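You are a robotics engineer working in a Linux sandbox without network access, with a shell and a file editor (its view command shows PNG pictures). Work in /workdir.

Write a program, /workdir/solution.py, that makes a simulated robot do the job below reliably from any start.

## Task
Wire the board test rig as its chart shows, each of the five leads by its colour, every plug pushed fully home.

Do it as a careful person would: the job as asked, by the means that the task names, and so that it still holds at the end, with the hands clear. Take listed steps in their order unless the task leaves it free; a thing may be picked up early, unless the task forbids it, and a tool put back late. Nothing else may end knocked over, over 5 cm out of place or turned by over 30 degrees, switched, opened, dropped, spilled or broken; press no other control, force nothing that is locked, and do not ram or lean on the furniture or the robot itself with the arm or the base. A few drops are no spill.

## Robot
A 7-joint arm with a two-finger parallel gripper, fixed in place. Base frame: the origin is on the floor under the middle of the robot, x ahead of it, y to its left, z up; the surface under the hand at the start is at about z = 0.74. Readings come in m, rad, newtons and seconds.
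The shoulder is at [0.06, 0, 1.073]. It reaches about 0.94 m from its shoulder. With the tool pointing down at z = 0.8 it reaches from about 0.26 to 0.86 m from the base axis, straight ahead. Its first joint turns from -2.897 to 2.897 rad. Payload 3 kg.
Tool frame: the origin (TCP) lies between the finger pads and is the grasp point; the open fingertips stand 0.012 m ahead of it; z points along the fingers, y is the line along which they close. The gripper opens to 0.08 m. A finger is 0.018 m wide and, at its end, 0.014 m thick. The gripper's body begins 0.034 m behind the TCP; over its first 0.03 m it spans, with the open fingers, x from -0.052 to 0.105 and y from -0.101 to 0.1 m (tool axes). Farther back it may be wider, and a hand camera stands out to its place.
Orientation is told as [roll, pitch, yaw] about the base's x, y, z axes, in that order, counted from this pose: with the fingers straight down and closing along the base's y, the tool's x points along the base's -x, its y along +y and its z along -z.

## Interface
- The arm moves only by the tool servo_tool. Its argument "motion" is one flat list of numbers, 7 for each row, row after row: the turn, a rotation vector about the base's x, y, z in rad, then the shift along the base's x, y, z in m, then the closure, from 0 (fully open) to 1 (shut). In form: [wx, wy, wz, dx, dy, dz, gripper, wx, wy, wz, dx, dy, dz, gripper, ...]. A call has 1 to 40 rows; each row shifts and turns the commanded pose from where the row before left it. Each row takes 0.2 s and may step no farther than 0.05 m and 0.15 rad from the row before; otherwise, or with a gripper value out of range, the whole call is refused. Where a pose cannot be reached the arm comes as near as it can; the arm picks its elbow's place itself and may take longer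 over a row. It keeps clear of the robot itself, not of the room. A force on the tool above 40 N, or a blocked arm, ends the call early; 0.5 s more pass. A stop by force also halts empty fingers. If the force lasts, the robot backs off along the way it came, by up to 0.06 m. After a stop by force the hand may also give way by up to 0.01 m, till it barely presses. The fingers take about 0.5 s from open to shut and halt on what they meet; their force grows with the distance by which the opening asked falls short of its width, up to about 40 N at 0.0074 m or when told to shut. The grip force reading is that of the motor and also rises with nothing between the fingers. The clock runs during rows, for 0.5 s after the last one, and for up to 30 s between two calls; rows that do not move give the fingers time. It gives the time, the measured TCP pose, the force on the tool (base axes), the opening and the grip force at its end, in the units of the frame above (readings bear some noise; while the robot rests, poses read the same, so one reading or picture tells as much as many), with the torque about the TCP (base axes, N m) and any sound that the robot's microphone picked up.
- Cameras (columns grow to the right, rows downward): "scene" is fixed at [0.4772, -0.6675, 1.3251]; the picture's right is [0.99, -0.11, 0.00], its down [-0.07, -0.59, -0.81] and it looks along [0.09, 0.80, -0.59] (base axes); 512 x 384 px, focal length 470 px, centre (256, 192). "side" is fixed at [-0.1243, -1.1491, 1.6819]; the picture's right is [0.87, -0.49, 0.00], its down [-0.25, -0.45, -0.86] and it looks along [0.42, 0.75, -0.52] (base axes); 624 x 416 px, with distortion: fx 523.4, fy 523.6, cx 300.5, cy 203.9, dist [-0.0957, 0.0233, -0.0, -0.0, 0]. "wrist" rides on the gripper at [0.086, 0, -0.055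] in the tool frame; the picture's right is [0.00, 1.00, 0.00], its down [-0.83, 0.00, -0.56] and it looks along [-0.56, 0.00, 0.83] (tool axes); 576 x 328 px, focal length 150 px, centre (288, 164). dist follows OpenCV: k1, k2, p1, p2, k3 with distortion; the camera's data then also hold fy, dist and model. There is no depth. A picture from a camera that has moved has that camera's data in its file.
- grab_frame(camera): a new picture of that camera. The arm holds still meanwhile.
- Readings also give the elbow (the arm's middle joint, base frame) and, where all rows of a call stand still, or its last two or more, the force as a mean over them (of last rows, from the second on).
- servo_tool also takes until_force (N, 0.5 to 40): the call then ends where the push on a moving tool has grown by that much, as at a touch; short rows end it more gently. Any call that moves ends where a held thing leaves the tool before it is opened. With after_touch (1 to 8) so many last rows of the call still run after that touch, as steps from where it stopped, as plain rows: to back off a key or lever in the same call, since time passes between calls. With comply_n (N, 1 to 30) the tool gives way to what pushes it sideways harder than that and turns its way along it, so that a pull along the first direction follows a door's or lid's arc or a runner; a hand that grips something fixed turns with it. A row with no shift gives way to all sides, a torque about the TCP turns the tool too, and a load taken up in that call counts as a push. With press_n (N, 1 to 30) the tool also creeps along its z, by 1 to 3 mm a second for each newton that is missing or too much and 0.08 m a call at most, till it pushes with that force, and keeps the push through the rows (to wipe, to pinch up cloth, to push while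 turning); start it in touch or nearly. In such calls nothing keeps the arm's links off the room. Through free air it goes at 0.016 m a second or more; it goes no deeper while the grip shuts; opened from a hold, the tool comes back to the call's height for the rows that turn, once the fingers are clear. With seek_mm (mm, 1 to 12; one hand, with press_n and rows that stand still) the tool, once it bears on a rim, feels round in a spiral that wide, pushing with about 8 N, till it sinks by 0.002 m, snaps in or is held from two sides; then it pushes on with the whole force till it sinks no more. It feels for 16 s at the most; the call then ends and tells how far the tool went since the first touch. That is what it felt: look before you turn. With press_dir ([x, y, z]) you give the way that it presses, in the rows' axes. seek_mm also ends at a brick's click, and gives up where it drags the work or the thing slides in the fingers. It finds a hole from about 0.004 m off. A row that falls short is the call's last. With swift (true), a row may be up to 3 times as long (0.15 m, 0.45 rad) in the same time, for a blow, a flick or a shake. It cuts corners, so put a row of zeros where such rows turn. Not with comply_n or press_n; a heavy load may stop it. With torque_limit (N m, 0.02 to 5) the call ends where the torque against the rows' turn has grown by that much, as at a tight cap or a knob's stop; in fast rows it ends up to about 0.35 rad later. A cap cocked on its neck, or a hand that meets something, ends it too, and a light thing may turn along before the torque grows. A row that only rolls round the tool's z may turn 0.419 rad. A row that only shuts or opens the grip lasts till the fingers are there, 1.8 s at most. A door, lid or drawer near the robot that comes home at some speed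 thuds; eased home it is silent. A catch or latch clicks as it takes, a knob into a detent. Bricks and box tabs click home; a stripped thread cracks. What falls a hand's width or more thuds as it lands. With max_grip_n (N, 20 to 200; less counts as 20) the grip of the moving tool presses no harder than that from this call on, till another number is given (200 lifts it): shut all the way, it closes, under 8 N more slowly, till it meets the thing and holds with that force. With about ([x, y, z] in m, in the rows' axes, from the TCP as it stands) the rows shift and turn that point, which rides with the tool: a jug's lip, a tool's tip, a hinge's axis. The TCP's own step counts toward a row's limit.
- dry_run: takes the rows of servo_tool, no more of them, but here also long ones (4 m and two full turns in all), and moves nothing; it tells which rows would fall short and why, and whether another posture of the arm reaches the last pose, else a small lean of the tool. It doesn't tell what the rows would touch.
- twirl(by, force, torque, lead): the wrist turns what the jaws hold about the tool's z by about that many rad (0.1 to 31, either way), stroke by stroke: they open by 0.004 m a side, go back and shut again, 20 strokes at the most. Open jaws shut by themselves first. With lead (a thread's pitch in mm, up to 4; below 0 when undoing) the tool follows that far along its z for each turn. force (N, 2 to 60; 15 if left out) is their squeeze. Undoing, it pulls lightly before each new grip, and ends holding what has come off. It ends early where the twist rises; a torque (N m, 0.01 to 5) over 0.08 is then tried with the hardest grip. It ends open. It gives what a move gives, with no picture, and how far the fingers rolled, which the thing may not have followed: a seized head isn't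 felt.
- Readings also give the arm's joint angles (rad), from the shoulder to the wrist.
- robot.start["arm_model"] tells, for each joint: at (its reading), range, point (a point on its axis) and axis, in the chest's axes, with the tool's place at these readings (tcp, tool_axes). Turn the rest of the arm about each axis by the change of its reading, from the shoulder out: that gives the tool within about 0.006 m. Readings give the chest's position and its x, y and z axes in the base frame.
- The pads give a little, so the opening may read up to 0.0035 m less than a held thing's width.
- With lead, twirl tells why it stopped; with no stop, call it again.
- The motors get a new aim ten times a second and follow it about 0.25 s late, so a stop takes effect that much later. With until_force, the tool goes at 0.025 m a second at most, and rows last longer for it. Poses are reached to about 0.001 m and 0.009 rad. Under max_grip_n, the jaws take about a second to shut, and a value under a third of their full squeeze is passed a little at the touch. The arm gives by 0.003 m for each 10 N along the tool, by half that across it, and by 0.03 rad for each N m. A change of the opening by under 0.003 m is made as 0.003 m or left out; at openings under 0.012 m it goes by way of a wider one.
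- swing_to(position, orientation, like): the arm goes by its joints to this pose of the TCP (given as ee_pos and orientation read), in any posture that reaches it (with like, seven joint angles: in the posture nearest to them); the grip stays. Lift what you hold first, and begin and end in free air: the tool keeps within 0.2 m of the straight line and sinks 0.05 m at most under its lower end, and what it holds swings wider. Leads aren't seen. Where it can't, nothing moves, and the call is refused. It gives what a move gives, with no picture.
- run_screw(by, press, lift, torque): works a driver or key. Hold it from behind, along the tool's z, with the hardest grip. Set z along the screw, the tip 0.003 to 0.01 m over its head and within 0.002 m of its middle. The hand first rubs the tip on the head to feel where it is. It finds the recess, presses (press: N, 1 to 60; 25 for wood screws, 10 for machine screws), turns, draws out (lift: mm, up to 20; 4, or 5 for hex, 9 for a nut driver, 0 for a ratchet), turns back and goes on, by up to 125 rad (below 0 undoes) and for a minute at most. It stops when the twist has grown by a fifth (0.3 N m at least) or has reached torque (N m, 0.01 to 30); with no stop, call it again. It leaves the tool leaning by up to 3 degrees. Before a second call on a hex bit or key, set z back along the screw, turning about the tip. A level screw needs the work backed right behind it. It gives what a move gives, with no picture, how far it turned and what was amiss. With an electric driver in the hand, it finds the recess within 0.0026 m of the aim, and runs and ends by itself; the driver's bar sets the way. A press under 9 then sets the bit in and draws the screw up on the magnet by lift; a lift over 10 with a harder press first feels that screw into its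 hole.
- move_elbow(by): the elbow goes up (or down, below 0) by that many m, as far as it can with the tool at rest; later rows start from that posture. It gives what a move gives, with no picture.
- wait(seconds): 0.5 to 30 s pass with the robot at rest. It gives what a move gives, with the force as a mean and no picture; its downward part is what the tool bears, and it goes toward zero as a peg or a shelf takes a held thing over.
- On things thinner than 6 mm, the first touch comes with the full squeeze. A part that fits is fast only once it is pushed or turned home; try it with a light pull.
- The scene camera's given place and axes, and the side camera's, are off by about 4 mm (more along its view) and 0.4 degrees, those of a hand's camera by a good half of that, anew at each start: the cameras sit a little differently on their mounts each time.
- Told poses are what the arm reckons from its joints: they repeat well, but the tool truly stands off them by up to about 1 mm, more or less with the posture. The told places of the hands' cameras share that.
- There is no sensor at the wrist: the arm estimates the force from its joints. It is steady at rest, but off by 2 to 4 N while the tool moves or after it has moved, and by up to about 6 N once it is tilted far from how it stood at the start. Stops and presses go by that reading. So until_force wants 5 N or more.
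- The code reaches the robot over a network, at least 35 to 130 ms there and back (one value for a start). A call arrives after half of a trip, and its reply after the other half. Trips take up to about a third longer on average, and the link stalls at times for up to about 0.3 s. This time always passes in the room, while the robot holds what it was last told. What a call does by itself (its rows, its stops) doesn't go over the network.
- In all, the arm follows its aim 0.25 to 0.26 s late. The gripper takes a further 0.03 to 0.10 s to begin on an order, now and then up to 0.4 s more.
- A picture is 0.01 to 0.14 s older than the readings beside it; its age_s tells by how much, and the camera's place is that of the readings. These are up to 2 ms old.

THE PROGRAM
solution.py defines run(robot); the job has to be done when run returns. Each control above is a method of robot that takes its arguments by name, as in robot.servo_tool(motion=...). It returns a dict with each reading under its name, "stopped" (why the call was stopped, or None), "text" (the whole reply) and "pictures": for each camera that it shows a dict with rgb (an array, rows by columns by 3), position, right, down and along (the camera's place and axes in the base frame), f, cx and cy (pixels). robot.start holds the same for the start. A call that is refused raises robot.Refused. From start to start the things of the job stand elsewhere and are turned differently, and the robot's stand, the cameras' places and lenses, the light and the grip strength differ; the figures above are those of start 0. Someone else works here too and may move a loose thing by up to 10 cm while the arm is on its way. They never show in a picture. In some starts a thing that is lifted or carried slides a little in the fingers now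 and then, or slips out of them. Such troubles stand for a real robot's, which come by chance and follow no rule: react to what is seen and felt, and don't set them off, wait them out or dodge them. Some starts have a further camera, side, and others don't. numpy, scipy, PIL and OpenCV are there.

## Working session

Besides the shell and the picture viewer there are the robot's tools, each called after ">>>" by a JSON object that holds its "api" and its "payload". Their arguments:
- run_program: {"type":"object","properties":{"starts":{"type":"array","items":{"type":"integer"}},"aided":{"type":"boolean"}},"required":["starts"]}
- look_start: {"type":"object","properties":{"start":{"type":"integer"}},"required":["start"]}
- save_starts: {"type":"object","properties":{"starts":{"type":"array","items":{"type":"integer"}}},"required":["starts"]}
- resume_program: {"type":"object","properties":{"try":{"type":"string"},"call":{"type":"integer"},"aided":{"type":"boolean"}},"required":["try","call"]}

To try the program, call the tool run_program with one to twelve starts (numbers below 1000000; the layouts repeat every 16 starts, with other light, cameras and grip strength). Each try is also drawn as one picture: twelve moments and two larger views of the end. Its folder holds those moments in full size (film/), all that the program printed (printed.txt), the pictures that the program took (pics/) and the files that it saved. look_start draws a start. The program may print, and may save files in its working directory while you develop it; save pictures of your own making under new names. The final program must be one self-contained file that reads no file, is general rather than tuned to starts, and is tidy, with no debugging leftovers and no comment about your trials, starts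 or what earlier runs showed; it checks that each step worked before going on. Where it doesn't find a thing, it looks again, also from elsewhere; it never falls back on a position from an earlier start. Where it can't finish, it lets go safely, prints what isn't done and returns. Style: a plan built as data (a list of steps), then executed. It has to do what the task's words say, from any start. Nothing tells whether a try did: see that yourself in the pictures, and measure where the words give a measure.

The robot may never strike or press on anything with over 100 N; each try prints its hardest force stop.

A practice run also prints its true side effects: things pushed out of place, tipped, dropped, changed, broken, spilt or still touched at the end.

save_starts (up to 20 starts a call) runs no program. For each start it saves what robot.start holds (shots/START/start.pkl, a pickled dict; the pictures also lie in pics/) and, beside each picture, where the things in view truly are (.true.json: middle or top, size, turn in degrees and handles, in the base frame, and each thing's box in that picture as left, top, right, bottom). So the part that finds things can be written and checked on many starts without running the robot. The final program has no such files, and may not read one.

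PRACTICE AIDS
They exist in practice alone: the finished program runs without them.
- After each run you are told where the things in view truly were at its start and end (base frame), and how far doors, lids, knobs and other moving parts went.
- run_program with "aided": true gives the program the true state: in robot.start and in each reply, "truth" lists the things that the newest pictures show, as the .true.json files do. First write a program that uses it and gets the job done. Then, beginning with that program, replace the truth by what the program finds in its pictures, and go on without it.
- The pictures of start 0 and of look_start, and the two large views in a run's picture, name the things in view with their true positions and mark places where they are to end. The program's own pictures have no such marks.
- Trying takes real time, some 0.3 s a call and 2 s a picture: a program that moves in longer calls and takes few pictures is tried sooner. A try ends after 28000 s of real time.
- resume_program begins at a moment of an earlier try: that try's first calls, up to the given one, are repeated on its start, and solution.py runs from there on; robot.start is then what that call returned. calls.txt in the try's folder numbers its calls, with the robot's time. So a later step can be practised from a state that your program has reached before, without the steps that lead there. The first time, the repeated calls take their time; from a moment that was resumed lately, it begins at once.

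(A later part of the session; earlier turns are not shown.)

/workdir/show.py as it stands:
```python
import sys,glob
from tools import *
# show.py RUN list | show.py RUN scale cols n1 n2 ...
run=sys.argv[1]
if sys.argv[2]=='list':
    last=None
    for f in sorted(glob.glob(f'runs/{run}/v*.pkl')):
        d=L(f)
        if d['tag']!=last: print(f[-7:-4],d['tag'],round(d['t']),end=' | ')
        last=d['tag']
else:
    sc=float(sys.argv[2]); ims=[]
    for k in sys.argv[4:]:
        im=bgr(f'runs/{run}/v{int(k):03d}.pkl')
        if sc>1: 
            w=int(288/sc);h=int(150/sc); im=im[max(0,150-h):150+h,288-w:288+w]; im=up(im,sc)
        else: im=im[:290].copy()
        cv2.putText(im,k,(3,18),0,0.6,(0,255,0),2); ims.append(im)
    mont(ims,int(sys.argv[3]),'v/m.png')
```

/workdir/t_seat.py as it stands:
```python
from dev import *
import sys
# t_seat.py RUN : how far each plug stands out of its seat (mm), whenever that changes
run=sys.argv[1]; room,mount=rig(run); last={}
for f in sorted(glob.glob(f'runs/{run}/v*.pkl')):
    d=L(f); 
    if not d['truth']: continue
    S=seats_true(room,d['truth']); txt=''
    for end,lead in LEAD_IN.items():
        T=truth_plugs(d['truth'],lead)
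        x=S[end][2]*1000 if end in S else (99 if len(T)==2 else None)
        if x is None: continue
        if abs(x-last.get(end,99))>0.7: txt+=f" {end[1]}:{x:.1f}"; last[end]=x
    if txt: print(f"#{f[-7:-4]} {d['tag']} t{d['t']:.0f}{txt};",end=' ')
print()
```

```bash
cd /workdir && cat src/f_plugs.py; cat dev_hook.py; cat rep.sh pl.sh
```

```text
# ---------------------------------------------------------------- seeing plugs

WORK_AREA = Box(np.zeros(3), np.eye(3), np.array([-0.40, -0.62, -0.002]), np.array([0.16, 0.42, 0.0]))
EDGE_BLUR = 0.55
STRIDE = 0.005


def all_but(lead):
    return [other for other in CHART.values() if other != lead]


def chroma(rgb):
    """Hue and saturation as one complex number."""
    red, green, blue = np.moveaxis(np.asarray(rgb, np.float32), -1, 0)
    return ((red - green) + 1j * (green - blue)) / (np.maximum(np.maximum(red, green), blue) + 15)


class Picture:
    """A view with what is known of the room: where it shows the bench, and how each lead's colour stands out."""

    def __init__(self, view, room):
        self.view = view
        rows, columns = view.room.shape
        pixels = np.stack(np.meshgrid(np.arange(0.5, columns, 2), np.arange(0.5, rows, 2)), -1)
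        rays = view.ray(pixels)

        def full_size(mask):
            return cv2.resize(mask.astype(np.uint8), (columns, rows), interpolation=cv2.INTER_NEAREST) > 0

        hits = [box.is_hit(view.place, rays, 0.003) for box in room.fixtures]
        area = replace(WORK_AREA, origin=room.row.foot, axes=room.row.axes).is_hit(view.place, rays, 0.0)
        self.off_chart = full_size(area & ~hits[0]) & (view.room > 0)
        self.bench = full_size(area & ~np.any(hits, axis=0)) & (view.room > 0)
        self.chroma = chroma(cv2.GaussianBlur(view.rgb, (0, 0), 0.4))
        self.light = view.rgb.mean(axis=2)
        self.likenesses = {}

    @cached_property
    def bench_light(self):
        """How bright the bare bench would be at each pixel."""
        shown = self.bench & (np.abs(self.chroma) < 0.15)
        light = self.light
        for band in (0.45, 0.2, 0.12):
            weight = shown.astype(np.float32)
            sums = sum(share * cv2.GaussianBlur(np.dstack([light * weight, weight])[::2, ::2], (0, 0), blur)
                       for share, blur in ((1.0, 6), (0.01, 20)))
            level = cv2.resize((sums[..., 0] + 1e-5 * GREY[0]) / (sums[..., 1] + 1e-5), light.shape[::-1])
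            shown &= np.abs(light / level - 1) < band
        return level

    def likeness(self, lead):
        """For each pixel how much it looks like the lead (0 to 1), and whether that can be told there."""
        if lead.name not in self.likenesses:
            plain = np.clip((0.3 - np.abs(self.chroma)) / 0.15, 0, 1)
            if lead.colour == DARK:
                level = 0.9 * self.bench_light
                found = (level - self.light) / (0.62 * level) * plain, self.bench
            elif lead.colour == WHITE:
                level = self.bench_light
                rise = np.clip(self.view.brightest - level, 0.14 * level, 0.45 * level)
                found = (self.light - level) / rise * plain, self.bench
            else:
                share = self.chroma / chroma(lead.colour)
                found = share.real * np.clip((0.45 - np.abs(np.angle(share))) / 0.15, 0, 1), self.off_chart
            self.likenesses[lead.name] = np.clip(found[0], 0, 1.1).astype(np.float32), found[1]
        return self.likenesses[lead.name]

    def any_of(self, leads):
        names = tuple(lead.name for lead in leads)
        if names not in self.likenesses:
            self.likenesses[names] = np.max([np.multiply(*self.likeness(CHART[name])) for name in names], axis=0)
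        return self.likenesses[names]


def sweep(pictures, lead, points):
    """How much the points look like the lead in all the pictures that show them; 0 if fewer than two do."""
    total, least, count = 0.0, 1.0, 0
    for picture in pictures:
        likeness, known = picture.likeness(lead)
        shown = picture.view.sample(known.astype(np.float32), points) > 0.7
        value = picture.view.sample(likeness, points)
        total, least, count = total + value * shown, np.minimum(least, np.where(shown, value, 1.0)), count + shown
    return np.where(count >= 2, (total / np.maximum(count, 1) + least) / 2, 0.0).astype(np.float32)


def bar_filter(angle, cell):
    """A filter that answers to a plug's body lying at that angle from the rows' axis, and not to a cable."""
    rows, columns = np.meshgrid(*[span(-18, 18, cell)] * 2, indexing="ij")
    along = np.abs(rows * math.cos(angle) + columns * math.sin(angle))
    across = np.abs(columns * math.cos(angle) - rows * math.sin(angle))
    core, edges, flanks = across < 2.5, (across >= 2.5) & (across < 6), (across > 9) & (across < 13)
    parts = [(part & (along < 11)).astype(np.float32) for part in (core, edges, flanks)]
    return sum(weight * part / part.sum() for weight, part in zip((0.2, 0.8, -0.5), parts))


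def thick_spots(pictures, lead, room, count=5):
    """The likeliest places of the lead's plugs, each as (middle, bearing of its length)."""
    cell, angles = 2.0, np.radians(np.arange(0, 180, 15))
    rows, columns = (span(low / MM, high / MM, cell) * MM for low, high in zip(WORK_AREA.low[:2], WORK_AREA.high[:2]))
    back, left, _ = room.row.axes.T
    filters = [bar_filter(angle, cell) for angle in angles]
    spots = []
    for height in (0.007, 0.017, 0.028, 0.04, 0.052, 0.065, 0.08):
        points = plane(room.row.foot + UP * height, back, left, rows, columns)
        image = sweep(pictures, lead, points)
        answers = np.array([cv2.filter2D(image, -1, kernel) for kernel in filters])
        best = answers.max(axis=0)
        for cell_at in map(tuple, np.argwhere((best > 0.25) & (best == ndimage.maximum_filter(best, 9)))):
            spots.append((best[cell_at], points[cell_at], room.row.yaw + angles[answers[:, cell_at[0], cell_at[1]].argmax()]))
    kept = []
    for _, middle, yaw in sorted(spots, key=lambda spot: -spot[0]):
        if all(np.linalg.norm((middle - other) * (1, 1, 0.5)) > 0.018 for other, _ in kept):
            kept.append((middle, yaw))
    return kept[:count]


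def soft_quads(pixels, quads):
    """How much each of the convex quadrangles covers each pixel, with blurred edges."""
    sides = np.roll(quads, -1, axis=1) - quads
    normals = sides[..., ::-1] * (-1, 1) / (np.linalg.norm(sides, axis=-1, keepdims=True) + 1e-9)
    normals *= np.sign(np.einsum("qd,qd->q", quads[:, 2] - quads[:, 0], normals[:, 0]) + 1e-12)[:, None, None]
    inside = normals @ pixels.T - np.einsum("qsd,qsd->qs", normals, quads)[..., None]
    steps = 0.5 + 0.5 * np.tanh(inside / (2 * EDGE_BLUR))
    return np.maximum(steps[:, :2] + steps[:, 2:] - 1, 0).prod(axis=1)


def plug_parts(plug, view, pixels):
    """How much the body's three visible faces, the cable's end and the pin cover each pixel, and the faces' normals."""
    length, width, height = plug.kind.body
    half, middle = np.array([length, width, height]) / 2, np.array([-length / 2, 0.0, 0.0])
    eye = (view.place - plug.shoulder) @ plug.axes
    facing = np.diag(np.where(eye > middle, 1.0, -1.0))
    ring = np.array([(-1, -1), (-1, 1), (1, 1), (1, -1)])
    quads = [middle + (facing[k] + ring @ np.eye(3)[[k - 1, k - 2]]) * half for k in range(3)]
    shown = [abs(eye[k] - middle[k]) > half[k] for k in range(3)]
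    across = unit([0.0, eye[2], -eye[1]])
    pin = np.abs(across[1:]) @ plug.kind.pin[1:] / 2 if plug.kind.name != "banana" else plug.kind.pin[1] / 2
    for (near, wide), (far, narrow) in (((-length, 0.003), (-length - 0.008, 0.0025)),
                                        ((-length - 0.008, 0.0019), (-length - 0.02, 0.0019)),
                                        ((0.0, pin), (plug.kind.pin[0], pin))):
        quads.append([across * radius + (x, 0, 0)
                      for x, radius in ((near, -wide), (near, wide), (far, narrow), (far, -narrow))])
    cover = soft_quads(pixels, view.project(plug.shoulder + np.array(quads) @ plug.axes.T))
    faces = cover[:3] * np.array(shown)[:, None]
    free = np.maximum(1 - faces.sum(axis=0), 0)
    return np.vstack([faces, (cover[3] + cover[4]) * free, cover[5] * free]), facing @ plug.axes.T


class Evidence:
    """The pixels round a plug in some pictures, and how well a pose of the plug explains them."""

    def __init__(self, pictures, lead, plug, radius=0.014, reach=0.021, anywhere=False):
        self.lead, self.patches = lead, []
        for picture in pictures:
            view = picture.view
            likeness, known = picture.likeness(lead)
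            known = view.room > 0 if anywhere else known
            mask = np.zeros(known.shape, np.uint8)
            for point in (plug.middle + plug.axes[:, 0] * ahead for ahead in np.linspace(-reach, reach, 8)):
                depth = (point - view.place) @ view.axes[2]
                if depth > 0.03:
                    centre = tuple(int(x) for x in view.project(point).round())
                    cv2.circle(mask, centre, math.ceil(radius * view.focal / depth), 1, -1)
            hidden = picture.any_of(other for other in all_but(lead) if other.colour not in (DARK, WHITE)) > 0.6
            rows, columns = np.nonzero(mask & known & ~hidden)
            if len(rows) > 0.3 * mask.sum() > 0:
                self.patches.append((view, np.stack([columns, rows], -1).astype(float), likeness[rows, columns]))

    def misses(self, plug):
        """What is left of each pixel when every part of the plug is given the shade that suits it best."""
        left = []
        for view, pixels, values in self.patches:
            parts, normals = plug_parts(plug, view, pixels)
            if self.lead.colour == WHITE:
                usual = np.array([*np.clip(normals[:, 2] * 1.2, 0.0, 0.9), 0.6, 0.3, 0.0])
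                firmness = np.array([3.0, 3.0, 3.0, 10.0, 1.0, 30.0])
            else:
                usual, firmness = np.array([0.95, 0.95, 0.95, 0.9, 0.0, 0.0]), np.array([30.0, 30, 30, 60, 20, 30])
            parts = np.vstack([parts, 1 - parts.sum(axis=0)])
            shades = np.linalg.solve(parts @ parts.T + np.diag(firmness), parts @ values + firmness * usual)
            left += [values - shades @ parts, np.sqrt(firmness) * (shades - usual)]
        return np.concatenate(left)

    def score(self, plug):
        """The share of the pictures' variation that this pose explains."""
        total = sum(((values - values.mean()) ** 2).sum() for _, _, values in self.patches)
        return 1 - (self.misses(plug) ** 2).sum() / max(total, 1.0) if self.patches else -1.0

    def fit(self, make, start, leeway):
        """The best plug make(x) for numbers x near start; leeway tells how far each may stray."""
        def residuals(x):
            return np.concatenate([self.misses(make(start + x * leeway)), 0.5 * x])

        if not self.patches:
            return make(start)
        found = least_squares(residuals, np.zeros(len(start)), loss="soft_l1", f_scale=0.25, max_nfev=25,
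                              ftol=1e-4, xtol=1e-3)
        return make(start + found.x * leeway)


def fit_free(evidence, plug):
    """The pose near this one that explains the evidence best."""
    return evidence.fit(lambda x: Plug.about(plug.kind, x[:3], *x[3:]),
                        np.array([*plug.middle, plug.yaw, plug.dip, plug.roll]), np.array([0.01] * 3 + [0.4] * 3))


def fit_lying(evidence, plug, table):
    """The same for a plug that lies flat on the bench."""
    height = table + plug.kind.body[2] / 2
    return evidence.fit(lambda x: Plug.about(plug.kind, (x[0], x[1], height), x[2]),
                        np.array([*plug.middle[:2], plug.yaw]), np.array([0.01, 0.01, 0.4]))


def read_plug(evidence, guesses, table):
    """The best fit from any of the guesses, flat on the bench if that serves as well."""
    free = max((fit_free(evidence, guess) for guess in guesses), key=evidence.score)
    lying = max((fit_lying(evidence, replace(free, kind=kind), table) for kind in {guess.kind for guess in guesses}),
                key=evidence.score)
    plug = lying if evidence.score(lying) > evidence.score(free) - 0.025 else free
    alike = 4 if plug.kind.name == "banana" else 2
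    return replace(plug, roll=wrap(alike * plug.roll) / alike)


def sureness(pictures, lead, plug):
    """How well a plug explains the pixels round it, or those close beside it where other things lie near."""
    close = Evidence(pictures, lead, plug, plug.kind.body[1] / 2 + 0.0045, 0.013)
    return max(Evidence(pictures, lead, plug).score(plug), close.score(plug))


def identify(pictures, lead, guess, kinds, table):
    """The best reading of a guessed plug, of any of the kinds and either way round."""
    plug = fit_free(Evidence(pictures, lead, guess, 0.017), guess)
    for _ in range(3):
        guesses = [Plug.about(kind, plug.middle, *angles) for kind in kinds
                   for angles in ((plug.yaw, plug.dip), (plug.yaw + math.pi, -plug.dip))]
        plug = read_plug(Evidence(pictures, lead, plug), guesses, table)
        if np.linalg.norm(plug.middle - guesses[0].middle) < 0.003:
            break
    return plug


def looks_home(pictures, lead, seat):
    """Whether the pictures show the plug's rear end where it is when the plug is home."""
    out = -seat.axes[:, 0]
    evidence = Evidence(pictures, lead, seat.shifted(out * 0.011), 0.01, 0.012, anywhere=True)
    score, stands_out = max((evidence.score(seat.shifted(out * by)), by) for by in span(-0.003, 0.012, 0.0005))
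    print(f'    look {lead.name} n{len(evidence.patches)} {score:.2f} out {stands_out * 1000:.1f}')  # dev
    return score > 0.4 and stands_out < 0.0018


def trace_cable(pictures, lead, part, length, table):
    """Follow the cable in 3-D from the rear of a plug. Gives points a STRIDE apart."""
    bends = np.array(list(itertools.product((-0.3, -0.15, 0.0, 0.15, 0.3), repeat=2)))
    steps = np.column_stack([np.ones(len(bends)), bends])
    steps *= STRIDE / np.linalg.norm(steps, axis=1, keepdims=True)
    rear = -part.kind.body[0]
    paths, scores = np.array([[part.point(rear + STRIDE), part.point(rear)]]), np.zeros(1)
    for _ in range(round(length / STRIDE)):
        ahead = paths[:, -1] - paths[:, -2]
        left = np.cross(UP + (0.01, 0.0, 0.0), ahead)
        frame = np.stack([ahead, left, np.cross(ahead, left)], 1)
        points = paths[:, -1:] + steps @ (frame / np.linalg.norm(frame, axis=-1, keepdims=True))
        points[..., 2] = np.maximum(points[..., 2], table + CABLE.body[2] / 2)
        totals = (scores[:, None] + sweep(pictures, lead, points) - 0.8 * (bends ** 2).sum(axis=1)).ravel()
        points, order = points.reshape(-1, 3), np.argsort(-totals)
        _, distinct = np.unique((points[order] / 0.0015).round(), axis=0, return_index=True)
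        kept = order[np.sort(distinct)[:200]]
        paths, scores = np.concatenate([paths[kept // len(bends)], points[kept, None]], 1), totals[kept]
    return paths[0, 1:]


def cable_pieces(pictures, lead, path):
    """The well-seen, fairly level pieces of a traced cable, each as (how far along it lies, piece)."""
    seen = sweep(pictures, lead, path[None])[0]
    backs = {k: unit(path[k - 2] - path[k + 2]) for k in range(3, len(path) - 2) if seen[k - 2:k + 3].min() > 0.25}
    return [(k * STRIDE, Plug.about(CABLE, path[k], bearing(back))) for k, back in backs.items() if abs(back[2]) < 0.7]


def covered_length(pictures, lead, plug, path):
    """How far behind the plug's shoulder another lead last lies across it or its cable's end; 0 if none does."""
    corners = np.vstack([plug.shoulder, path])
    lengths = np.concatenate([[0.0], plug.kind.body[0] + STRIDE * np.arange(len(path))])
    marks = span(0.002, 0.13, MM)
    points = np.stack([np.interp(marks, lengths, axis) for axis in corners.T], -1)[None]
    lasts = []
    for picture in pictures:
        own = picture.view.sample(picture.likeness(lead)[0], points)[0]
        other = picture.view.sample(picture.any_of(all_but(lead)), points)[0]
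        lasts.append(marks[(other > 0.6) & (own < 0.45)].max(initial=0.0))
    return float(np.median(lasts))

import pickle as _pk, time as _time
np.set_printoptions(precision=4,suppress=True,linewidth=200)
class _Spy:
    def __init__(s,r): s._r=r; s.start=r.start; s.Refused=r.Refused; s.n=0; s.last=r.start; s.truth=r.start.get('truth'); s.tag=''
    def __getattr__(s,k):
        f=getattr(s._r,k)
        def g(**a):
            d=f(**a)
            if k=='grab_frame':
                s.truth=d.get('truth'); P=d['pictures'][a['camera']]
                _pk.dump(dict(P=P,p=s.last['ee_pos'],ori=s.last['orientation'],o=s.last['opening'],q=s.last['joint angles'],truth=s.truth,tag=s.tag,t=s.last['clock']),open(f'v{s.n:03d}.pkl','wb')); s.n+=1
            elif 'ee_pos' in d:
                s.last=d
                if d['stopped'] and ('as much as was asked' not in d['stopped'] or a.get('until_force',0)>7): print('    [stop]',d['clock'],d['stopped'][:60],d['force'],d['ee_pos'])
            return d
        return g

def truth_plugs(truth,lead):
    out=[]
    for t in truth or ():
        if t['name'].startswith(lead.name) and 'plug' in t['name']:
            kind=PLUG_KINDS['banana' if 'banana' in t['name'] else 'wide' if 'wide' in t['name'] else 'small']
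            p=Plug(kind,np.array(t['centre']),rad(t['yaw']+90),rad(90-t['tilt']))
            out.append(p.shifted(p.axes[:,0]*(kind.body[0]+0.008-kind.pin[0])/2))
    return out
def centre(p): return p.point((p.kind.pin[0]-p.kind.body[0]-0.008)/2)
def _note(s,lead,p,txt):
    T=truth_plugs(s.truth,lead); row=s.w.room.row; out=''
    if T:
        t=min(T,key=lambda t:np.linalg.norm(centre(t)-centre(p)))
        out=f"true-est {((centre(t)-centre(p))@p.axes*1000).round(1).tolist()} yaw {math.degrees(wrap(t.yaw-p.yaw)):.0f} dip {math.degrees(t.dip):.0f}{'' if t.kind==p.kind else ' KIND'}"
    print(f"    {txt} {p.kind.name} {((p.middle-row.foot)@row.axes*1000).round().astype(int).tolist()} y{math.degrees(wrap(p.yaw-row.yaw)):.0f} d{math.degrees(p.dip):.0f} r{math.degrees(p.roll):.0f} #{s.n-1}",out)

_Spy.note=_note
#!/bin/bash
# rep.sh RUNNUMBER : summary of each start
cd /workdir
for d in runs/$1_start*; do r=$(basename $d); echo "== $r $(grep -c 'aside \[' $d/printed.txt) asides; $(grep -h 'END' $d/printed.txt) $(grep -h 'Not done\|All ten' $d/printed.txt)"; python3 t_seat.py $r | sed 's/#[0-9]* [a-z]* [a-z]* //g'; grep "Trouble\|stop\]\|short\]\|Error" $d/printed.txt | cut -c1-160; grep "look " $d/printed.txt | awk '$4<0.5||$6>1.6'; done
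#!/bin/bash
# short log: ./pl.sh RUN [grep -v pattern]
cut -c1-150 runs/$1/printed.txt | grep -v "${2:-^    seated\|^    touch 0\.\|^    refit\|^\. }" | sed 's/true-est//; s/banana/b/; s/  */ /g'
```

```bash
cd /workdir && cat src/e_survey.py; ./rep.sh 024
```

```text
# ---------------------------------------------------------------- finding the rig

def find_way(arm, room, goal, opening, floor, cargo=None, before=(), after=()):
    """A clear way to goal that the arm can follow, with these poses before and after it; or None."""
    ways = room.routes(before[-1] if before else arm.aim, goal, opening, floor, cargo)
    return next((way for way in ways if arm.can_reach(*before, *way, *after)), None)


def look_at(arm, room, target, yaw, slant, distance, floor=0.0):
    """A view of target, or None. It is taken from farther off or lower down where the hand has no room or reach."""
    for lower in (0.0, rad(18)):
        poses = (looking_at(target, yaw, slant + lower, distance + farther) for farther in span(0.0, 0.12, 0.01))
        pose = next((pose for pose in poses if room.clearance(pose, arm.width) > 0.012), None)
        way = pose and find_way(arm, room, pose, arm.width, floor)
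        if way:
            arm.go(*way)
            return arm.look()
    return None


def row_from(meter):
    return {name: Placement(meter.point((*model.row_place, 0)), meter.yaw) for name, model in INSTRUMENTS.items()}


def match_from_above(arm, name, guess, reach, turns):
    pose = looking_at(guess.point((30, 0, 30)), guess.yaw, rad(28), 0.3)
    if not arm.can_reach(pose):
        return 0.0, guess
    arm.go(pose)
    return match_top(arm.look(), INSTRUMENTS[name], guess, reach, turns, 1.5)


def find_row(arm):
    """Rough placements of all instruments, from the meter and the tester as seen from above."""
    for azimuth in (0.35, 0.0, 0.7, -0.35):
        arm.go(Pose(heading(azimuth) * 0.6 + UP * 1.08, azimuth, rad(-15)))
        guess = Placement(heading(azimuth) * 0.65 + UP * TABLE_Z, azimuth)
        score, meter = match_top(arm.look(), INSTRUMENTS["meter"], guess, 500, range(-70, 71, 5), 3.0)
        if score < 0.35:
            continue
        score, meter = match_from_above(arm, "meter", meter, 40, range(-8, 9))
        if score < 0.5:
            continue
        score, tester = match_from_above(arm, "tester", row_from(meter)["tester"], 21, (0,))
        found, usual = tester.foot - meter.foot, np.array(INSTRUMENTS["tester"].row_place) * MM
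        yaw = wrap(bearing(found) - bearing(usual))
        agrees = abs(np.linalg.norm(found) - np.linalg.norm(usual)) < 0.006 and abs(wrap(yaw - meter.yaw)) < rad(2.5)
        return row_from(Placement(meter.foot, yaw) if score > 0.25 and agrees else meter)
    raise Trouble("the rig was not found")


def socket_views(names, sides):
    """For each face that takes plugs: its instrument, its sockets' middle (mm), and a side and slant to see it from."""
    for name in names:
        model = INSTRUMENTS[name]
        for on_top in (True, False):
            places = [socket.place for socket in model.sockets.values() if socket.on_top == on_top]
            slant = 34 if on_top else 62 if model.size[2] > 60 else 50
            angles = [(side, slant) for side in sides] + ([(150, 0), (0, 55)] if on_top else [])
            for side, slant in angles if places else ():
                yield name, np.mean(places, axis=0), rad(side), rad(slant)


def survey(arm):
    """Measure every instrument by its sockets, and with them the camera's mount."""
    room, views = Room(find_row(arm)), []
    wanted = list(INSTRUMENTS)
    for sides in ((-22, 22), (0, -35, 35), (-10, 10)):
        for name, middle, side, slant in socket_views(wanted, sides):
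            placement = room.placements[name]
            views.append(look_at(arm, room, placement.point(middle), placement.yaw + side, slant, 0.135))
        placements = room.placements
        for reach in (9, 3):
            placements, arm.mount, counts = adjust([view for view in views if view], placements, arm.mount, reach)
        room = Room(placements)
        wanted = [name for name, count in counts.items() if count < 4]
        if not wanted:
            return room
    raise Trouble("the sockets of these were not found: " + ", ".join(wanted))

== 024_start48 5 asides; END 2221.4  All ten plugs are home.
t355 -:-0.3; t441 +:-0.3; t531 A:-0.6; t653 BAT+:-0.2; t825 COM:-0.6; t923 USB:0.2; t1132 OUT:0.2; t1296 IN:0.2; t1453 5V:0.3; t1568 -:99.0; t2014 -:-0.3; t2149 BAT-:-0.2; 
== 024_start49 3 asides; END 1587.7  All ten plugs are home.
t274 -:-0.7; t366 +:-0.7; t457 A:-0.7; t648 BAT+:-0.4; t806 COM:-0.7; t905 USB:-0.7; t996 OUT:1.1; t1136 IN:0.1; t1403 5V:0.8; t1514 BAT-:-0.4; 
== 024_start51 4 asides; END 1736.5  All ten plugs are home.
t352 -:-0.2; t439 +:-0.4; t524 A:-0.2; t943 BAT+:-0.1; t1085 COM:-0.2; t1210 USB:-0.2; t1296 OUT:-0.4; t1389 5V:-0.4; t1555 IN:-0.5; t1663 BAT-:-0.1; 
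    [stop] 135.8 stopped in row 11: the force on the tool passed its limit at [0.0, -1.0, 0.8] [0.5819, -0.0988, 0.752]
Trouble in step ('connect', 'yellow', 1, 0): the plug did not go in
== 024_start55 2 asides;  
t267 -:-0.3; t358 +:-0.5; t443 A:-0.4; t626 BAT+:-0.3; 
== 024_start56 6 asides; END 2599.4  Not done: black lead in supply -; red lead in supply +; red lead in meter A; yellow lead in meter COM
t184 -:-0.4; t445 +:-0.5; t588 A:-0.7; t800 BAT+:-0.5; t910 COM:-0.7; t1146 OUT:-0.3; t1365 USB:-0.0; t1455 IN:-0.3; t1620 5V:-0.3; t1748 BAT-:-0.5; 
Trouble in step ('inspect',): there is no way to the plug
Trouble in step ('inspect',): there is no way to the plug
Trouble in step ('inspect',): there is no way to the plug
Trouble in step ('inspect',): there is no way to the plug
Trouble in step ('inspect',): there is no way to the plug
Trouble in step ('inspect',): there is no way to the plug
Trouble in step ('inspect',): there is no way to the plug
Trouble in step ('inspect',): there is no way to the plug
Trouble in step ('inspect',): there is no way to the plug
Trouble in step ('inspect',): there is no way to the plug
Trouble in step ('inspect',): there is no way to the plug
Trouble in step ('inspect',): there is no way to the plug
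    look red n2 0.66 out 3.5
    look red n3 0.57 out 2.5
    look red n2 0.61 out 4.0
    look red n3 0.53 out 3.0
    look red n2 0.62 out 3.5
    look red n3 0.54 out 2.5
    look red n2 0.61 out 4.0
    look red n3 0.53 out 3.0
    look red n2 0.62 out 4.0
    look red n3 0.54 out 3.0
    look red n2 0.64 out 4.0
    look red n3 0.56 out 3.0
    look red n2 0.64 out 4.5
    look red n3 0.56 out 3.5
    look red n2 0.64 out 3.5
    look red n3 0.56 out 2.5
    look red n2 0.62 out 3.5
    look red n3 0.54 out 2.5
    look red n2 0.64 out 3.5
    look red n3 0.55 out 2.5
    look red n2 0.61 out 3.5
    look red n3 0.54 out 2.5
    look red n2 0.64 out 4.0
    look red n3 0.55 out 2.5
== 024_start57 7 asides;  
t256 -:0.0; t338 +:-0.1; t546 A:-0.4; t619 -:1.0 +:99.0 A:0.6; t884 BAT+:-0.3; t1026 COM:-0.4; 
    [stop] 591.4 stopped in row 7: the force on the tool changed by as much a [7.1, 0.3, -0.8] [0.5544, 0.2268, 0.7908]
Trouble in step ('set_aside', 'black', (-220, 90, 0)): stopped in row 7: the force on the tool changed by as much as was asked; the commanded pose now lies on t
    [stop] 594.4 stopped in row 5: the force on the tool changed by as much a [9.4, -3.4, 2.2] [0.5322, 0.2392, 0.7915]
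    [stop] 596.6 stopped in row 2: the force on the tool changed by as much a [5.5, -4.0, 4.4] [0.5375, 0.2358, 0.7622]
== 024_start58 9 asides;  
t274 -:-0.6; t842 +:-0.6; t1165 A:-0.9; 
Trouble in step ('connect', 'red', 0, 1): neither plug of the lead was found where the fingers can take it
== 024_start60 2 asides;  
t326 -:-1.2; t412 +:-1.2; t498 A:-0.4; 
== 024_start61 2 asides;  
t260 -:0.3; t348 +:-0.5; t431 A:-0.7; t612 BAT+:-0.5; t856 COM:-0.7; t950 USB:0.1; 
== 024_start63 10 asides; END 2251.0  All ten plugs are home.
t307 -:-1.1; t391 +:-1.1; t478 A:-0.7; t866 BAT+:-0.6; t962 COM:-0.7; t1095 OUT:-0.2; t1168 OUT:99.0; t1466 USB:0.2; t1736 IN:-0.2; t1830 5V:0.4; t1943 BAT-:-0.6; t2185 OUT:-0.2; 
Trouble in step ('inspect',): the plug is not in its socket
    look white n2 0.87 out 2.0
    look white n3 0.87 out 2.0
    look blue n2 -103.47 out 12.0
    look blue n3 -114.64 out 12.0
```

```bash
cd /workdir && ./pl.sh 024_start56 '^    seated\|^    touch 0\.\|^\. \|push\|hover\|try ' | sed -n 1,120p | cut -c1-140; python3 show.py 024_start56 list | tail -40 | head -20
```

```text
survey 0.0
RIG [0.6657 0.0403 0.7402] -0.0
connect black 0 84.8
 find 0.86 b [-74, -119, 5] y-94 d0 r0 #25 [0.8, 0.5, 0.3] yaw -0 dip 0
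 find 0.86 b [-32, -122, 5] y-93 d0 r0 #25 [1.1, 0.3, 0.3] yaw -1 dip 0
 grip 0.0113 32.6
 in hand 0.0113 - sw -0 b [-30, 189, 26] y-0 d0 r0 #27 [0.3, 0.1, 0.5] yaw 0 dip 0
connect red 0 1 174.8
 find 0.51 b [-135, 52, 7] y-137 d5 r-33 #34 [3.1, -1.2, -1.9] yaw 28 dip 0
 find 0.50 b [-135, 52, 8] y-137 d4 r-33 #45 [2.9, -0.8, -2.3] yaw 28 dip 0
 shift grasp cable 0.083 cov 0.0 76 0 [8. 0. 7.1]
 grip 0.0026 32.8
 aside [-90. 120. 2.] -60
 find 0.95 b [-148, 121, 5] y177 d0 r0 #52 [0.6, 0.1, 1.3] yaw -1 dip 3
 find 0.96 b [-129, 59, 5] y-132 d0 r0 #52 [0.9, -0.2, 0.3] yaw -0 dip 0
 shift grasp b 0.0 cov 0.0 1 0 [14. 0. 7.65]
 grip 0.0111 33.4
 aside [-150. 60. 6.] 60
 find 0.96 b [-150, 60, 5] y-76 d0 r0 #60 [1.3, 0.3, 0.3] yaw -0 dip 0
 find 0.94 b [-223, 90, 5] y-142 d0 r0 #63 [0.7, -0.2, 0.3] yaw 0 dip 2
 grip 0.0113 32.7
 in hand 0.0113 + sw -0 b [-29, 113, 26] y0 d0 r0 #65 [0.9, -0.4, 0.8] yaw -1 dip 0
 find 0.95 b [-178, 71, 5] y-152 d0 r0 #72 [0.6, 0.3, 0.3] yaw -0 dip 1
 shift grasp b 0.0 cov 0.0 1 0 [14. 0. 7.65]
 grip 0.0112 32.9
 aside [-240. 60. 6.] 0
 find 0.95 b [-225, 63, 5] y-158 d0 r0 #80 [0.8, 0.1, 0.3] yaw 0 dip 0
 grip 0.0113 32.8
 in hand 0.0113 A sw 0 b [17, 29, 79] y-180 d90 r0 #82 [0.4, -0.4, -0.1] yaw -0 dip 89
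set_aside black (-220, 90, 0) 582.8
 find 0.51 b [12, 188, 25] y0 d1 r-1 #89 [3.1, -0.7, 1.3] yaw -0 dip 0
 find 0.87 b [-32, -122, 5] y-94 d0 r0 #92 [1.3, 0.4, 0.3] yaw -0 dip 0
 shift grasp b 0.0 cov 0.0 8 0 [14. 0. 10.95]
 grip 0.0112 33.1
 aside [-210. 90. 6.] 0
 find 0.86 b [-222, 82, 5] y-128 d0 r0 #100 [0.7, 0.5, 0.3] yaw 0 dip 0
connect yellow 1 0 698.9
 find 0.95 b [-226, -54, 5] y98 d0 r0 #107 [0.5, 0.3, 0.3] yaw 0 dip 0
 find 0.95 b [-184, -48, 5] y98 d0 r0 #107 [0.7, 0.0, 0.3] yaw 0 dip 0
 touch -0.1
 grip 0.0113 33.2
 in hand 0.0113 BAT+ sw -0 b [24, -113, 72] y-180 d90 r0 #109 [0.1, -0.0, -0.3] yaw -0 dip 90
 find 0.97 b [-84, -131, 11] y151 d13 r19 #116 [0.5, -0.2, 0.0] yaw 30 dip 11
 grip 0.0111 32.6
 in hand 0.0111 COM sw 45 b [19, 0, 80] y-135 d90 r0 #118 [0.2, -0.4, -2.2] yaw 89 dip 84
connect blue 0 1 904.9
 find 0.94 small [-11, -359, 4] y73 d0 r0 #125 [0.7, -0.6, 0.2] yaw 0 dip 0
 find 0.96 wide [-52, -348, 4] y73 d0 r0 #125 [-0.4, -0.2, -0.3] yaw -0 dip 0
 touch 4.8
 grip 0.0118 32.9
 aside [-120. -300. 4.] 0
 find 0.95 small [-118, -305, 4] y86 d0 r0 #133 [1.0, 0.2, 1.2] yaw -1 dip 3
 find 0.95 small [-118, -305, 4] y86 d0 r0 #133 [1.0, 0.2, 1.2] yaw -1 dip 3
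 find 0.96 wide [-50, -343, 6] y48 d3 r-2 #136 [0.3, 0.1, -1.3] yaw 1 dip 4
 grip 0.0152 32.8
 in hand 0.0152 OUT sw -0 wide [-19, -303, 13] y0 d0 r0 #138 [-0.6, 0.8, 1.5] yaw 1 dip 3
 find 0.95 small [-121, -238, 4] y115 d0 r0 #145 [0.4, -0.5, 0.2] yaw -0 dip 0
 grip 0.0121 33.0
 in hand 0.0121 USB sw -0 small [-26, -201, 14] y-0 d0 r0 #147 [0.8, 0.1, 0.2] yaw 0 dip -1
connect white 0 1 1359.8
 find 0.88 small [-103, -376, 4] y80 d0 r0 #154 [0.5, 0.0, 0.2] yaw -1 dip 0
 find 0.88 wide [-143, -373, 4] y82 d0 r0 #154 [-0.0, -0.2, -0.3] yaw -0 dip 0
 touch -0.1
 grip 0.0122 33.1
 in hand 0.0121 IN sw -0 small [-15, -347, 14] y0 d0 r0 #156 [0.4, 0.2, 0.1] yaw -0 dip 0
 find 0.87 wide [-159, -294, 4] y96 d0 r0 #163 [0.3, 0.0, -0.3] yaw -1 dip 0
 shift grasp wide 0.0 cov 0.0 2 180 [-21. 0. 9.05]
 grip 0.0151 33.1
 aside [-120. -330. 4.] 0
 find 0.86 wide [-124, -324, 4] y96 d0 r0 #171 [-0.1, -1.0, -0.3] yaw -1 dip 0
 grip 0.0152 32.6
 in hand 0.0151 5V sw -0 wide [-20, -426, 14] y-0 d-0 r0 #173 [0.5, 0.3, -0.5] yaw 0 dip -2
connect black 0 1 1616.0
 find 0.85 b [-222, 82, 5] y-128 d0 r0 #180 [0.6, 0.6, 0.3] yaw 0 dip 0
 grip 0.0114 33.3
 in hand 0.0113 BAT- sw -0 b [24, -151, 71] y180 d90 r0 #182 [0.3, -0.2, 0.8] yaw 0 dip 86
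inspect 1741.7
 look white n1 0.86 out 1.0
 look white n2 0.79 out 0.5
 look blue n2 0.92 out 1.0
 look blue n2 0.91 out 1.0
 look black n2 0.67 out -1.0
 look yellow n2 0.91 out -0.5
 look yellow n2 0.70 out 0.0
 look red n2 0.66 out 3.5
 look red n3 0.57 out 2.5
Trouble in step ('inspect',): there is no way to the plug
inspect 1812.6
 look white n2 0.83 out 1.0
 look white n2 0.83 out 0.5
 look blue n2 0.92 out 1.0
 look blue n2 0.91 out 1.0
 look black n2 0.65 out -0.5
 look yellow n2 0.91 out 0.0
 look yellow n2 0.65 out 0.5
 look red n2 0.61 out 4.0
 look red n3 0.53 out 3.0
Trouble in step ('inspect',): there is no way to the plug
inspect 1883.5
 look white n2 0.85 out 1.0
 look white n2 0.77 out 0.5
 look blue n2 0.92 out 0.5
 look blue n2 0.92 out 1.0
 look black n2 0.64 out -0.5
 look yellow n2 0.91 out 0.0
 look yellow n2 0.67 out 0.0
 look red n2 0.62 out 3.5
 look red n3 0.54 out 2.5
Trouble in step ('inspect',): there is no way to the plug
inspect 1954.6
 look white n2 0.85 out 1.0
 look white n2 0.80 out 0.5
 look blue n2 0.93 out 1.0
 look blue n2 0.92 out 0.5
 look black n2 0.66 out -0.5
 look yellow n2 0.92 out 0.0
 look yellow n2 0.65 out 0.5
 look red n2 0.61 out 4.0
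 look red n3 0.53 out 3.0
Trouble in step ('inspect',): there is no way to the plug
000  2 | 019 find black 90 | 026 hover black 122 | 027 hand black 153 | 028 find red 184 | 053 hover red 323 | 054 find red 352 | 064 hover red 398 | 065 hand red 415 | 066 find red 445 | 073 hover red 476 | 074 find red 504 | 081 hover red 536 | 082 hand red 560 | 083 find black 588 | 093 hover black 636 | 094 find black 671 | 101 find yellow 704 | 108 hover yellow 739 | 109 hand yellow 767 | 110 find yellow 800 | 117 hover yellow 840 | 118 hand yellow 865 | 119 find blue 910 | 126 hover blue 950 | 127 find blue 1035 | 137 hover blue 1094 | 138 hand blue 1115 | 139 find blue 1146 | 146 hover blue 1314 | 147 hand blue 1337 | 148 find white 1365 | 155 hover white 1406 | 156 hand white 1428 | 157 find white 1455 | 164 hover white 1496 | 165 find white 1529 | 172 hover white 1570 | 173 hand white 1592 | 174 find black 1620 | 181 hover black 1657 | 182 hand black 1694 | 183 check hub 1748 | 184 check tester 1754 | 186 check board 1765 | 190 check meter 1788 | 193 check hub 1820 | 195 check tester 1830 | 197 check board 1842 | 201 check meter 1864 | 204 check hub 1890 | 206 check tester 1902 | 208 check board 1913 | 212 check meter 1936 | 215 check hub 1962 | 217 check tester 1973 | 219 check board 1984 | 223 check meter 2006 | 226 check hub 2035 | 228 check tester 2046 | 230 check board 2058 | 234 check meter 2080 | 237 check hub 2107 | 239 check tester 2118 | 241 check board 2129 | 245 check meter 2152 | 248 check hub 2178 | 250 check tester 2190 | 252 check board 2202 | 256 check meter 2225 | 259 check hub 2251 | 261 check tester 2262 | 263 check board 2273 | 267 check meter 2295 | 270 check hub 2324 | 272 check tester 2335 | 274 check board 2346 | 278 check meter 2368 | 281 check hub 2393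 | 283 check tester 2404 | 285 check board 2416 | 289 check meter 2438 | 292 check hub 2464 | 294 check tester 2475 | 296 check board 2486 | 300 check meter 2508 | 303 check hub 2533 | 305 check tester 2544 | 307 check board 2556 | 311 check meter 2578 | 
```

```bash
cd /workdir && cat show.py dev.py t_top.py mkres.py; python3 - <<'E'
import pickle,cv2,numpy as np
ims=[]
for k in (190,191,192):
    d=pickle.load(open(f'runs/024_start56/v{k}.pkl','rb'))
    r=np.asarray(d['P']['rgb'],np.uint8)[90:240,200:380]
    ims.append(cv2.resize(r,None,fx=3,fy=3,interpolation=cv2.INTER_CUBIC))
cv2.imwrite('v/m.png',np.hstack(ims)[...,::-1])
E
```

```text
import sys,glob
from tools import *
# show.py RUN list | show.py RUN scale cols n1 n2 ...
run=sys.argv[1]
if sys.argv[2]=='list':
    last=None
    for f in sorted(glob.glob(f'runs/{run}/v*.pkl')):
        d=L(f)
        if d['tag']!=last: print(f[-7:-4],d['tag'],round(d['t']),end=' | ')
        last=d['tag']
else:
    sc=float(sys.argv[2]); ims=[]
    for k in sys.argv[4:]:
        im=bgr(f'runs/{run}/v{int(k):03d}.pkl')
        if sc>1: 
            w=int(288/sc);h=int(150/sc); im=im[max(0,150-h):150+h,288-w:288+w]; im=up(im,sc)
        else: im=im[:290].copy()
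        cv2.putText(im,k,(3,18),0,0.6,(0,255,0),2); ims.append(im)
    mont(ims,int(sys.argv[3]),'v/m.png')
from tools import *
import lib, glob, math
from lib import *
def rig(run):
    pl,mount=L(f'runs/{run}/rig.pkl'); return Room({n:Placement(*p) for n,p in pl.items()}),mount
def view(run,k,mount):
    d=L(f'runs/{run}/v{k:03d}.pkl'); v=View(d['P'],mount,d['o']); v.d=d; return v
def u8(rgb): return np.clip(rgb,0,255).astype(np.uint8)[...,::-1].copy()
import time
exec(open('dev_truth.py').read().split('def run')[0].split('\n',1)[1] if False else open('dev_truth.py').read())
def tags(run):
    out={}
    for f in sorted(glob.glob(f'runs/{run}/v*.pkl')): out.setdefault(L(f)['tag'],[]).append(int(f[-7:-4]))
    return out
def err(p,T):
    t=min(T,key=lambda t:np.linalg.norm(t.middle-p.middle))
    c=lambda q:q.point((q.kind.pin[0]-q.kind.body[0])/2)
    return t,((p.shoulder-t.shoulder)@t.axes*1000).round(1),round(math.degrees(wrap(p.yaw-t.yaw)),1)
def draw(im,v,p,col=(0,255,0),s=1,o=(0,0)):
    L_,w,h=p.kind.body
    for z in (h/2,):
        q=np.array([p.point(a,b,z) for a,b in ((0,-w/2),(0,w/2),(-L_,w/2),(-L_,-w/2))])
        cv2.polylines(im,[(((v.project(q)-o+0.5)*s-0.5)*16).astype(np.int32)],True,col,1,cv2.LINE_AA,4)
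    cv2.polylines(im,[(((v.project(np.array([p.point(0),p.point(p.kind.pin[0])]))-o+0.5)*s-0.5)*16).astype(np.int32)],False,col,1,cv2.LINE_AA,4)
def groups(run,prefix):
    out=[];last=None
    for f in sorted(glob.glob(f'runs/{run}/v*.pkl')):
        t=L(f)['tag']
        if t.startswith(prefix):
            if t!=last: out.append((t.split()[1],[]))
            out[-1][1].append(int(f[-7:-4]))
        last=t
    return out
def seats_true(room,truth):
    out={}
    for lead in CHART.values():
        for t in truth_plugs(truth,lead.name and lead):
            for end in lead.ends:
                s=room.seat(end)
                if np.linalg.norm(centre(t)-centre(s))<0.008:
                    out[end]=(lead,room.seat(end,wrap(4*(t.yaw-s.yaw))/4) if s.dip>0 else s,(centre(s)-centre(t))@s.axes[:,0])
    return out
from dev import *
import sys
def top(run,ks,cell=0.0016):
    room,mount=rig(run); row=room.row
    pts=plane(row.foot+UP*0.003,row.axes[:,0],row.axes[:,1],span(0.1,-0.36,-cell),span(0.42,-0.58,-cell))
    out=np.zeros(pts.shape,np.float32); best=np.full(pts.shape[:2],9.0)
    for k in ks:
        v=view(run,k,mount); d=np.linalg.norm(pts-v.place,axis=-1); ok=(v.sample(v.room,pts)>0.99)&(d<best)
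        out[ok]=v.sample(v.rgb,pts)[ok]; best[ok]=d[ok]
    im=u8(out); cv2.putText(im,f"{run} {ks[0]} {v.d['tag']}",(3,16),0,0.5,(0,255,0),1); return im
if __name__=='__main__':
    # t_top.py cols RUN:first | RUN:colour:index ...
    ims=[]
    for a in sys.argv[2:]:
        p=a.split(':'); run=p[0]
        k=int(p[1]) if p[1].isdigit() else [g for n,g in groups(run,'find') if n==p[1]][int(p[2])][0]
        ims.append(top(run,range(k,k+4)))
    mont(ims,int(sys.argv[1]),'v/m.png')
# mkres.py RUN : prints code that rebuilds a Wiring with that run's rig (for resume_program experiments)
import sys
from tools import *
pl,mount=L(f'runs/{sys.argv[1]}/rig.pkl')
print("def make_job(robot):\n    robot=_Spy(robot); job=robot.w=Wiring(robot)")
print("    job.room=Room({"+", ".join(f"{n!r}:Placement(np.array({p[0].tolist()}),{float(p[1])})" for n,p in pl.items())+"})")
print(f"    job.arm.mount=np.array({mount.tolist()})")
print("    job.eyes=Eyes(job.arm,job.room); job.planner=Planner(job.arm,job.room,job.eyes)")
print("    _pk.dump(({n:(p.foot,p.yaw) for n,p in job.room.placements.items()},job.arm.mount),open('rig.pkl','wb'))")
print("    return job")
```

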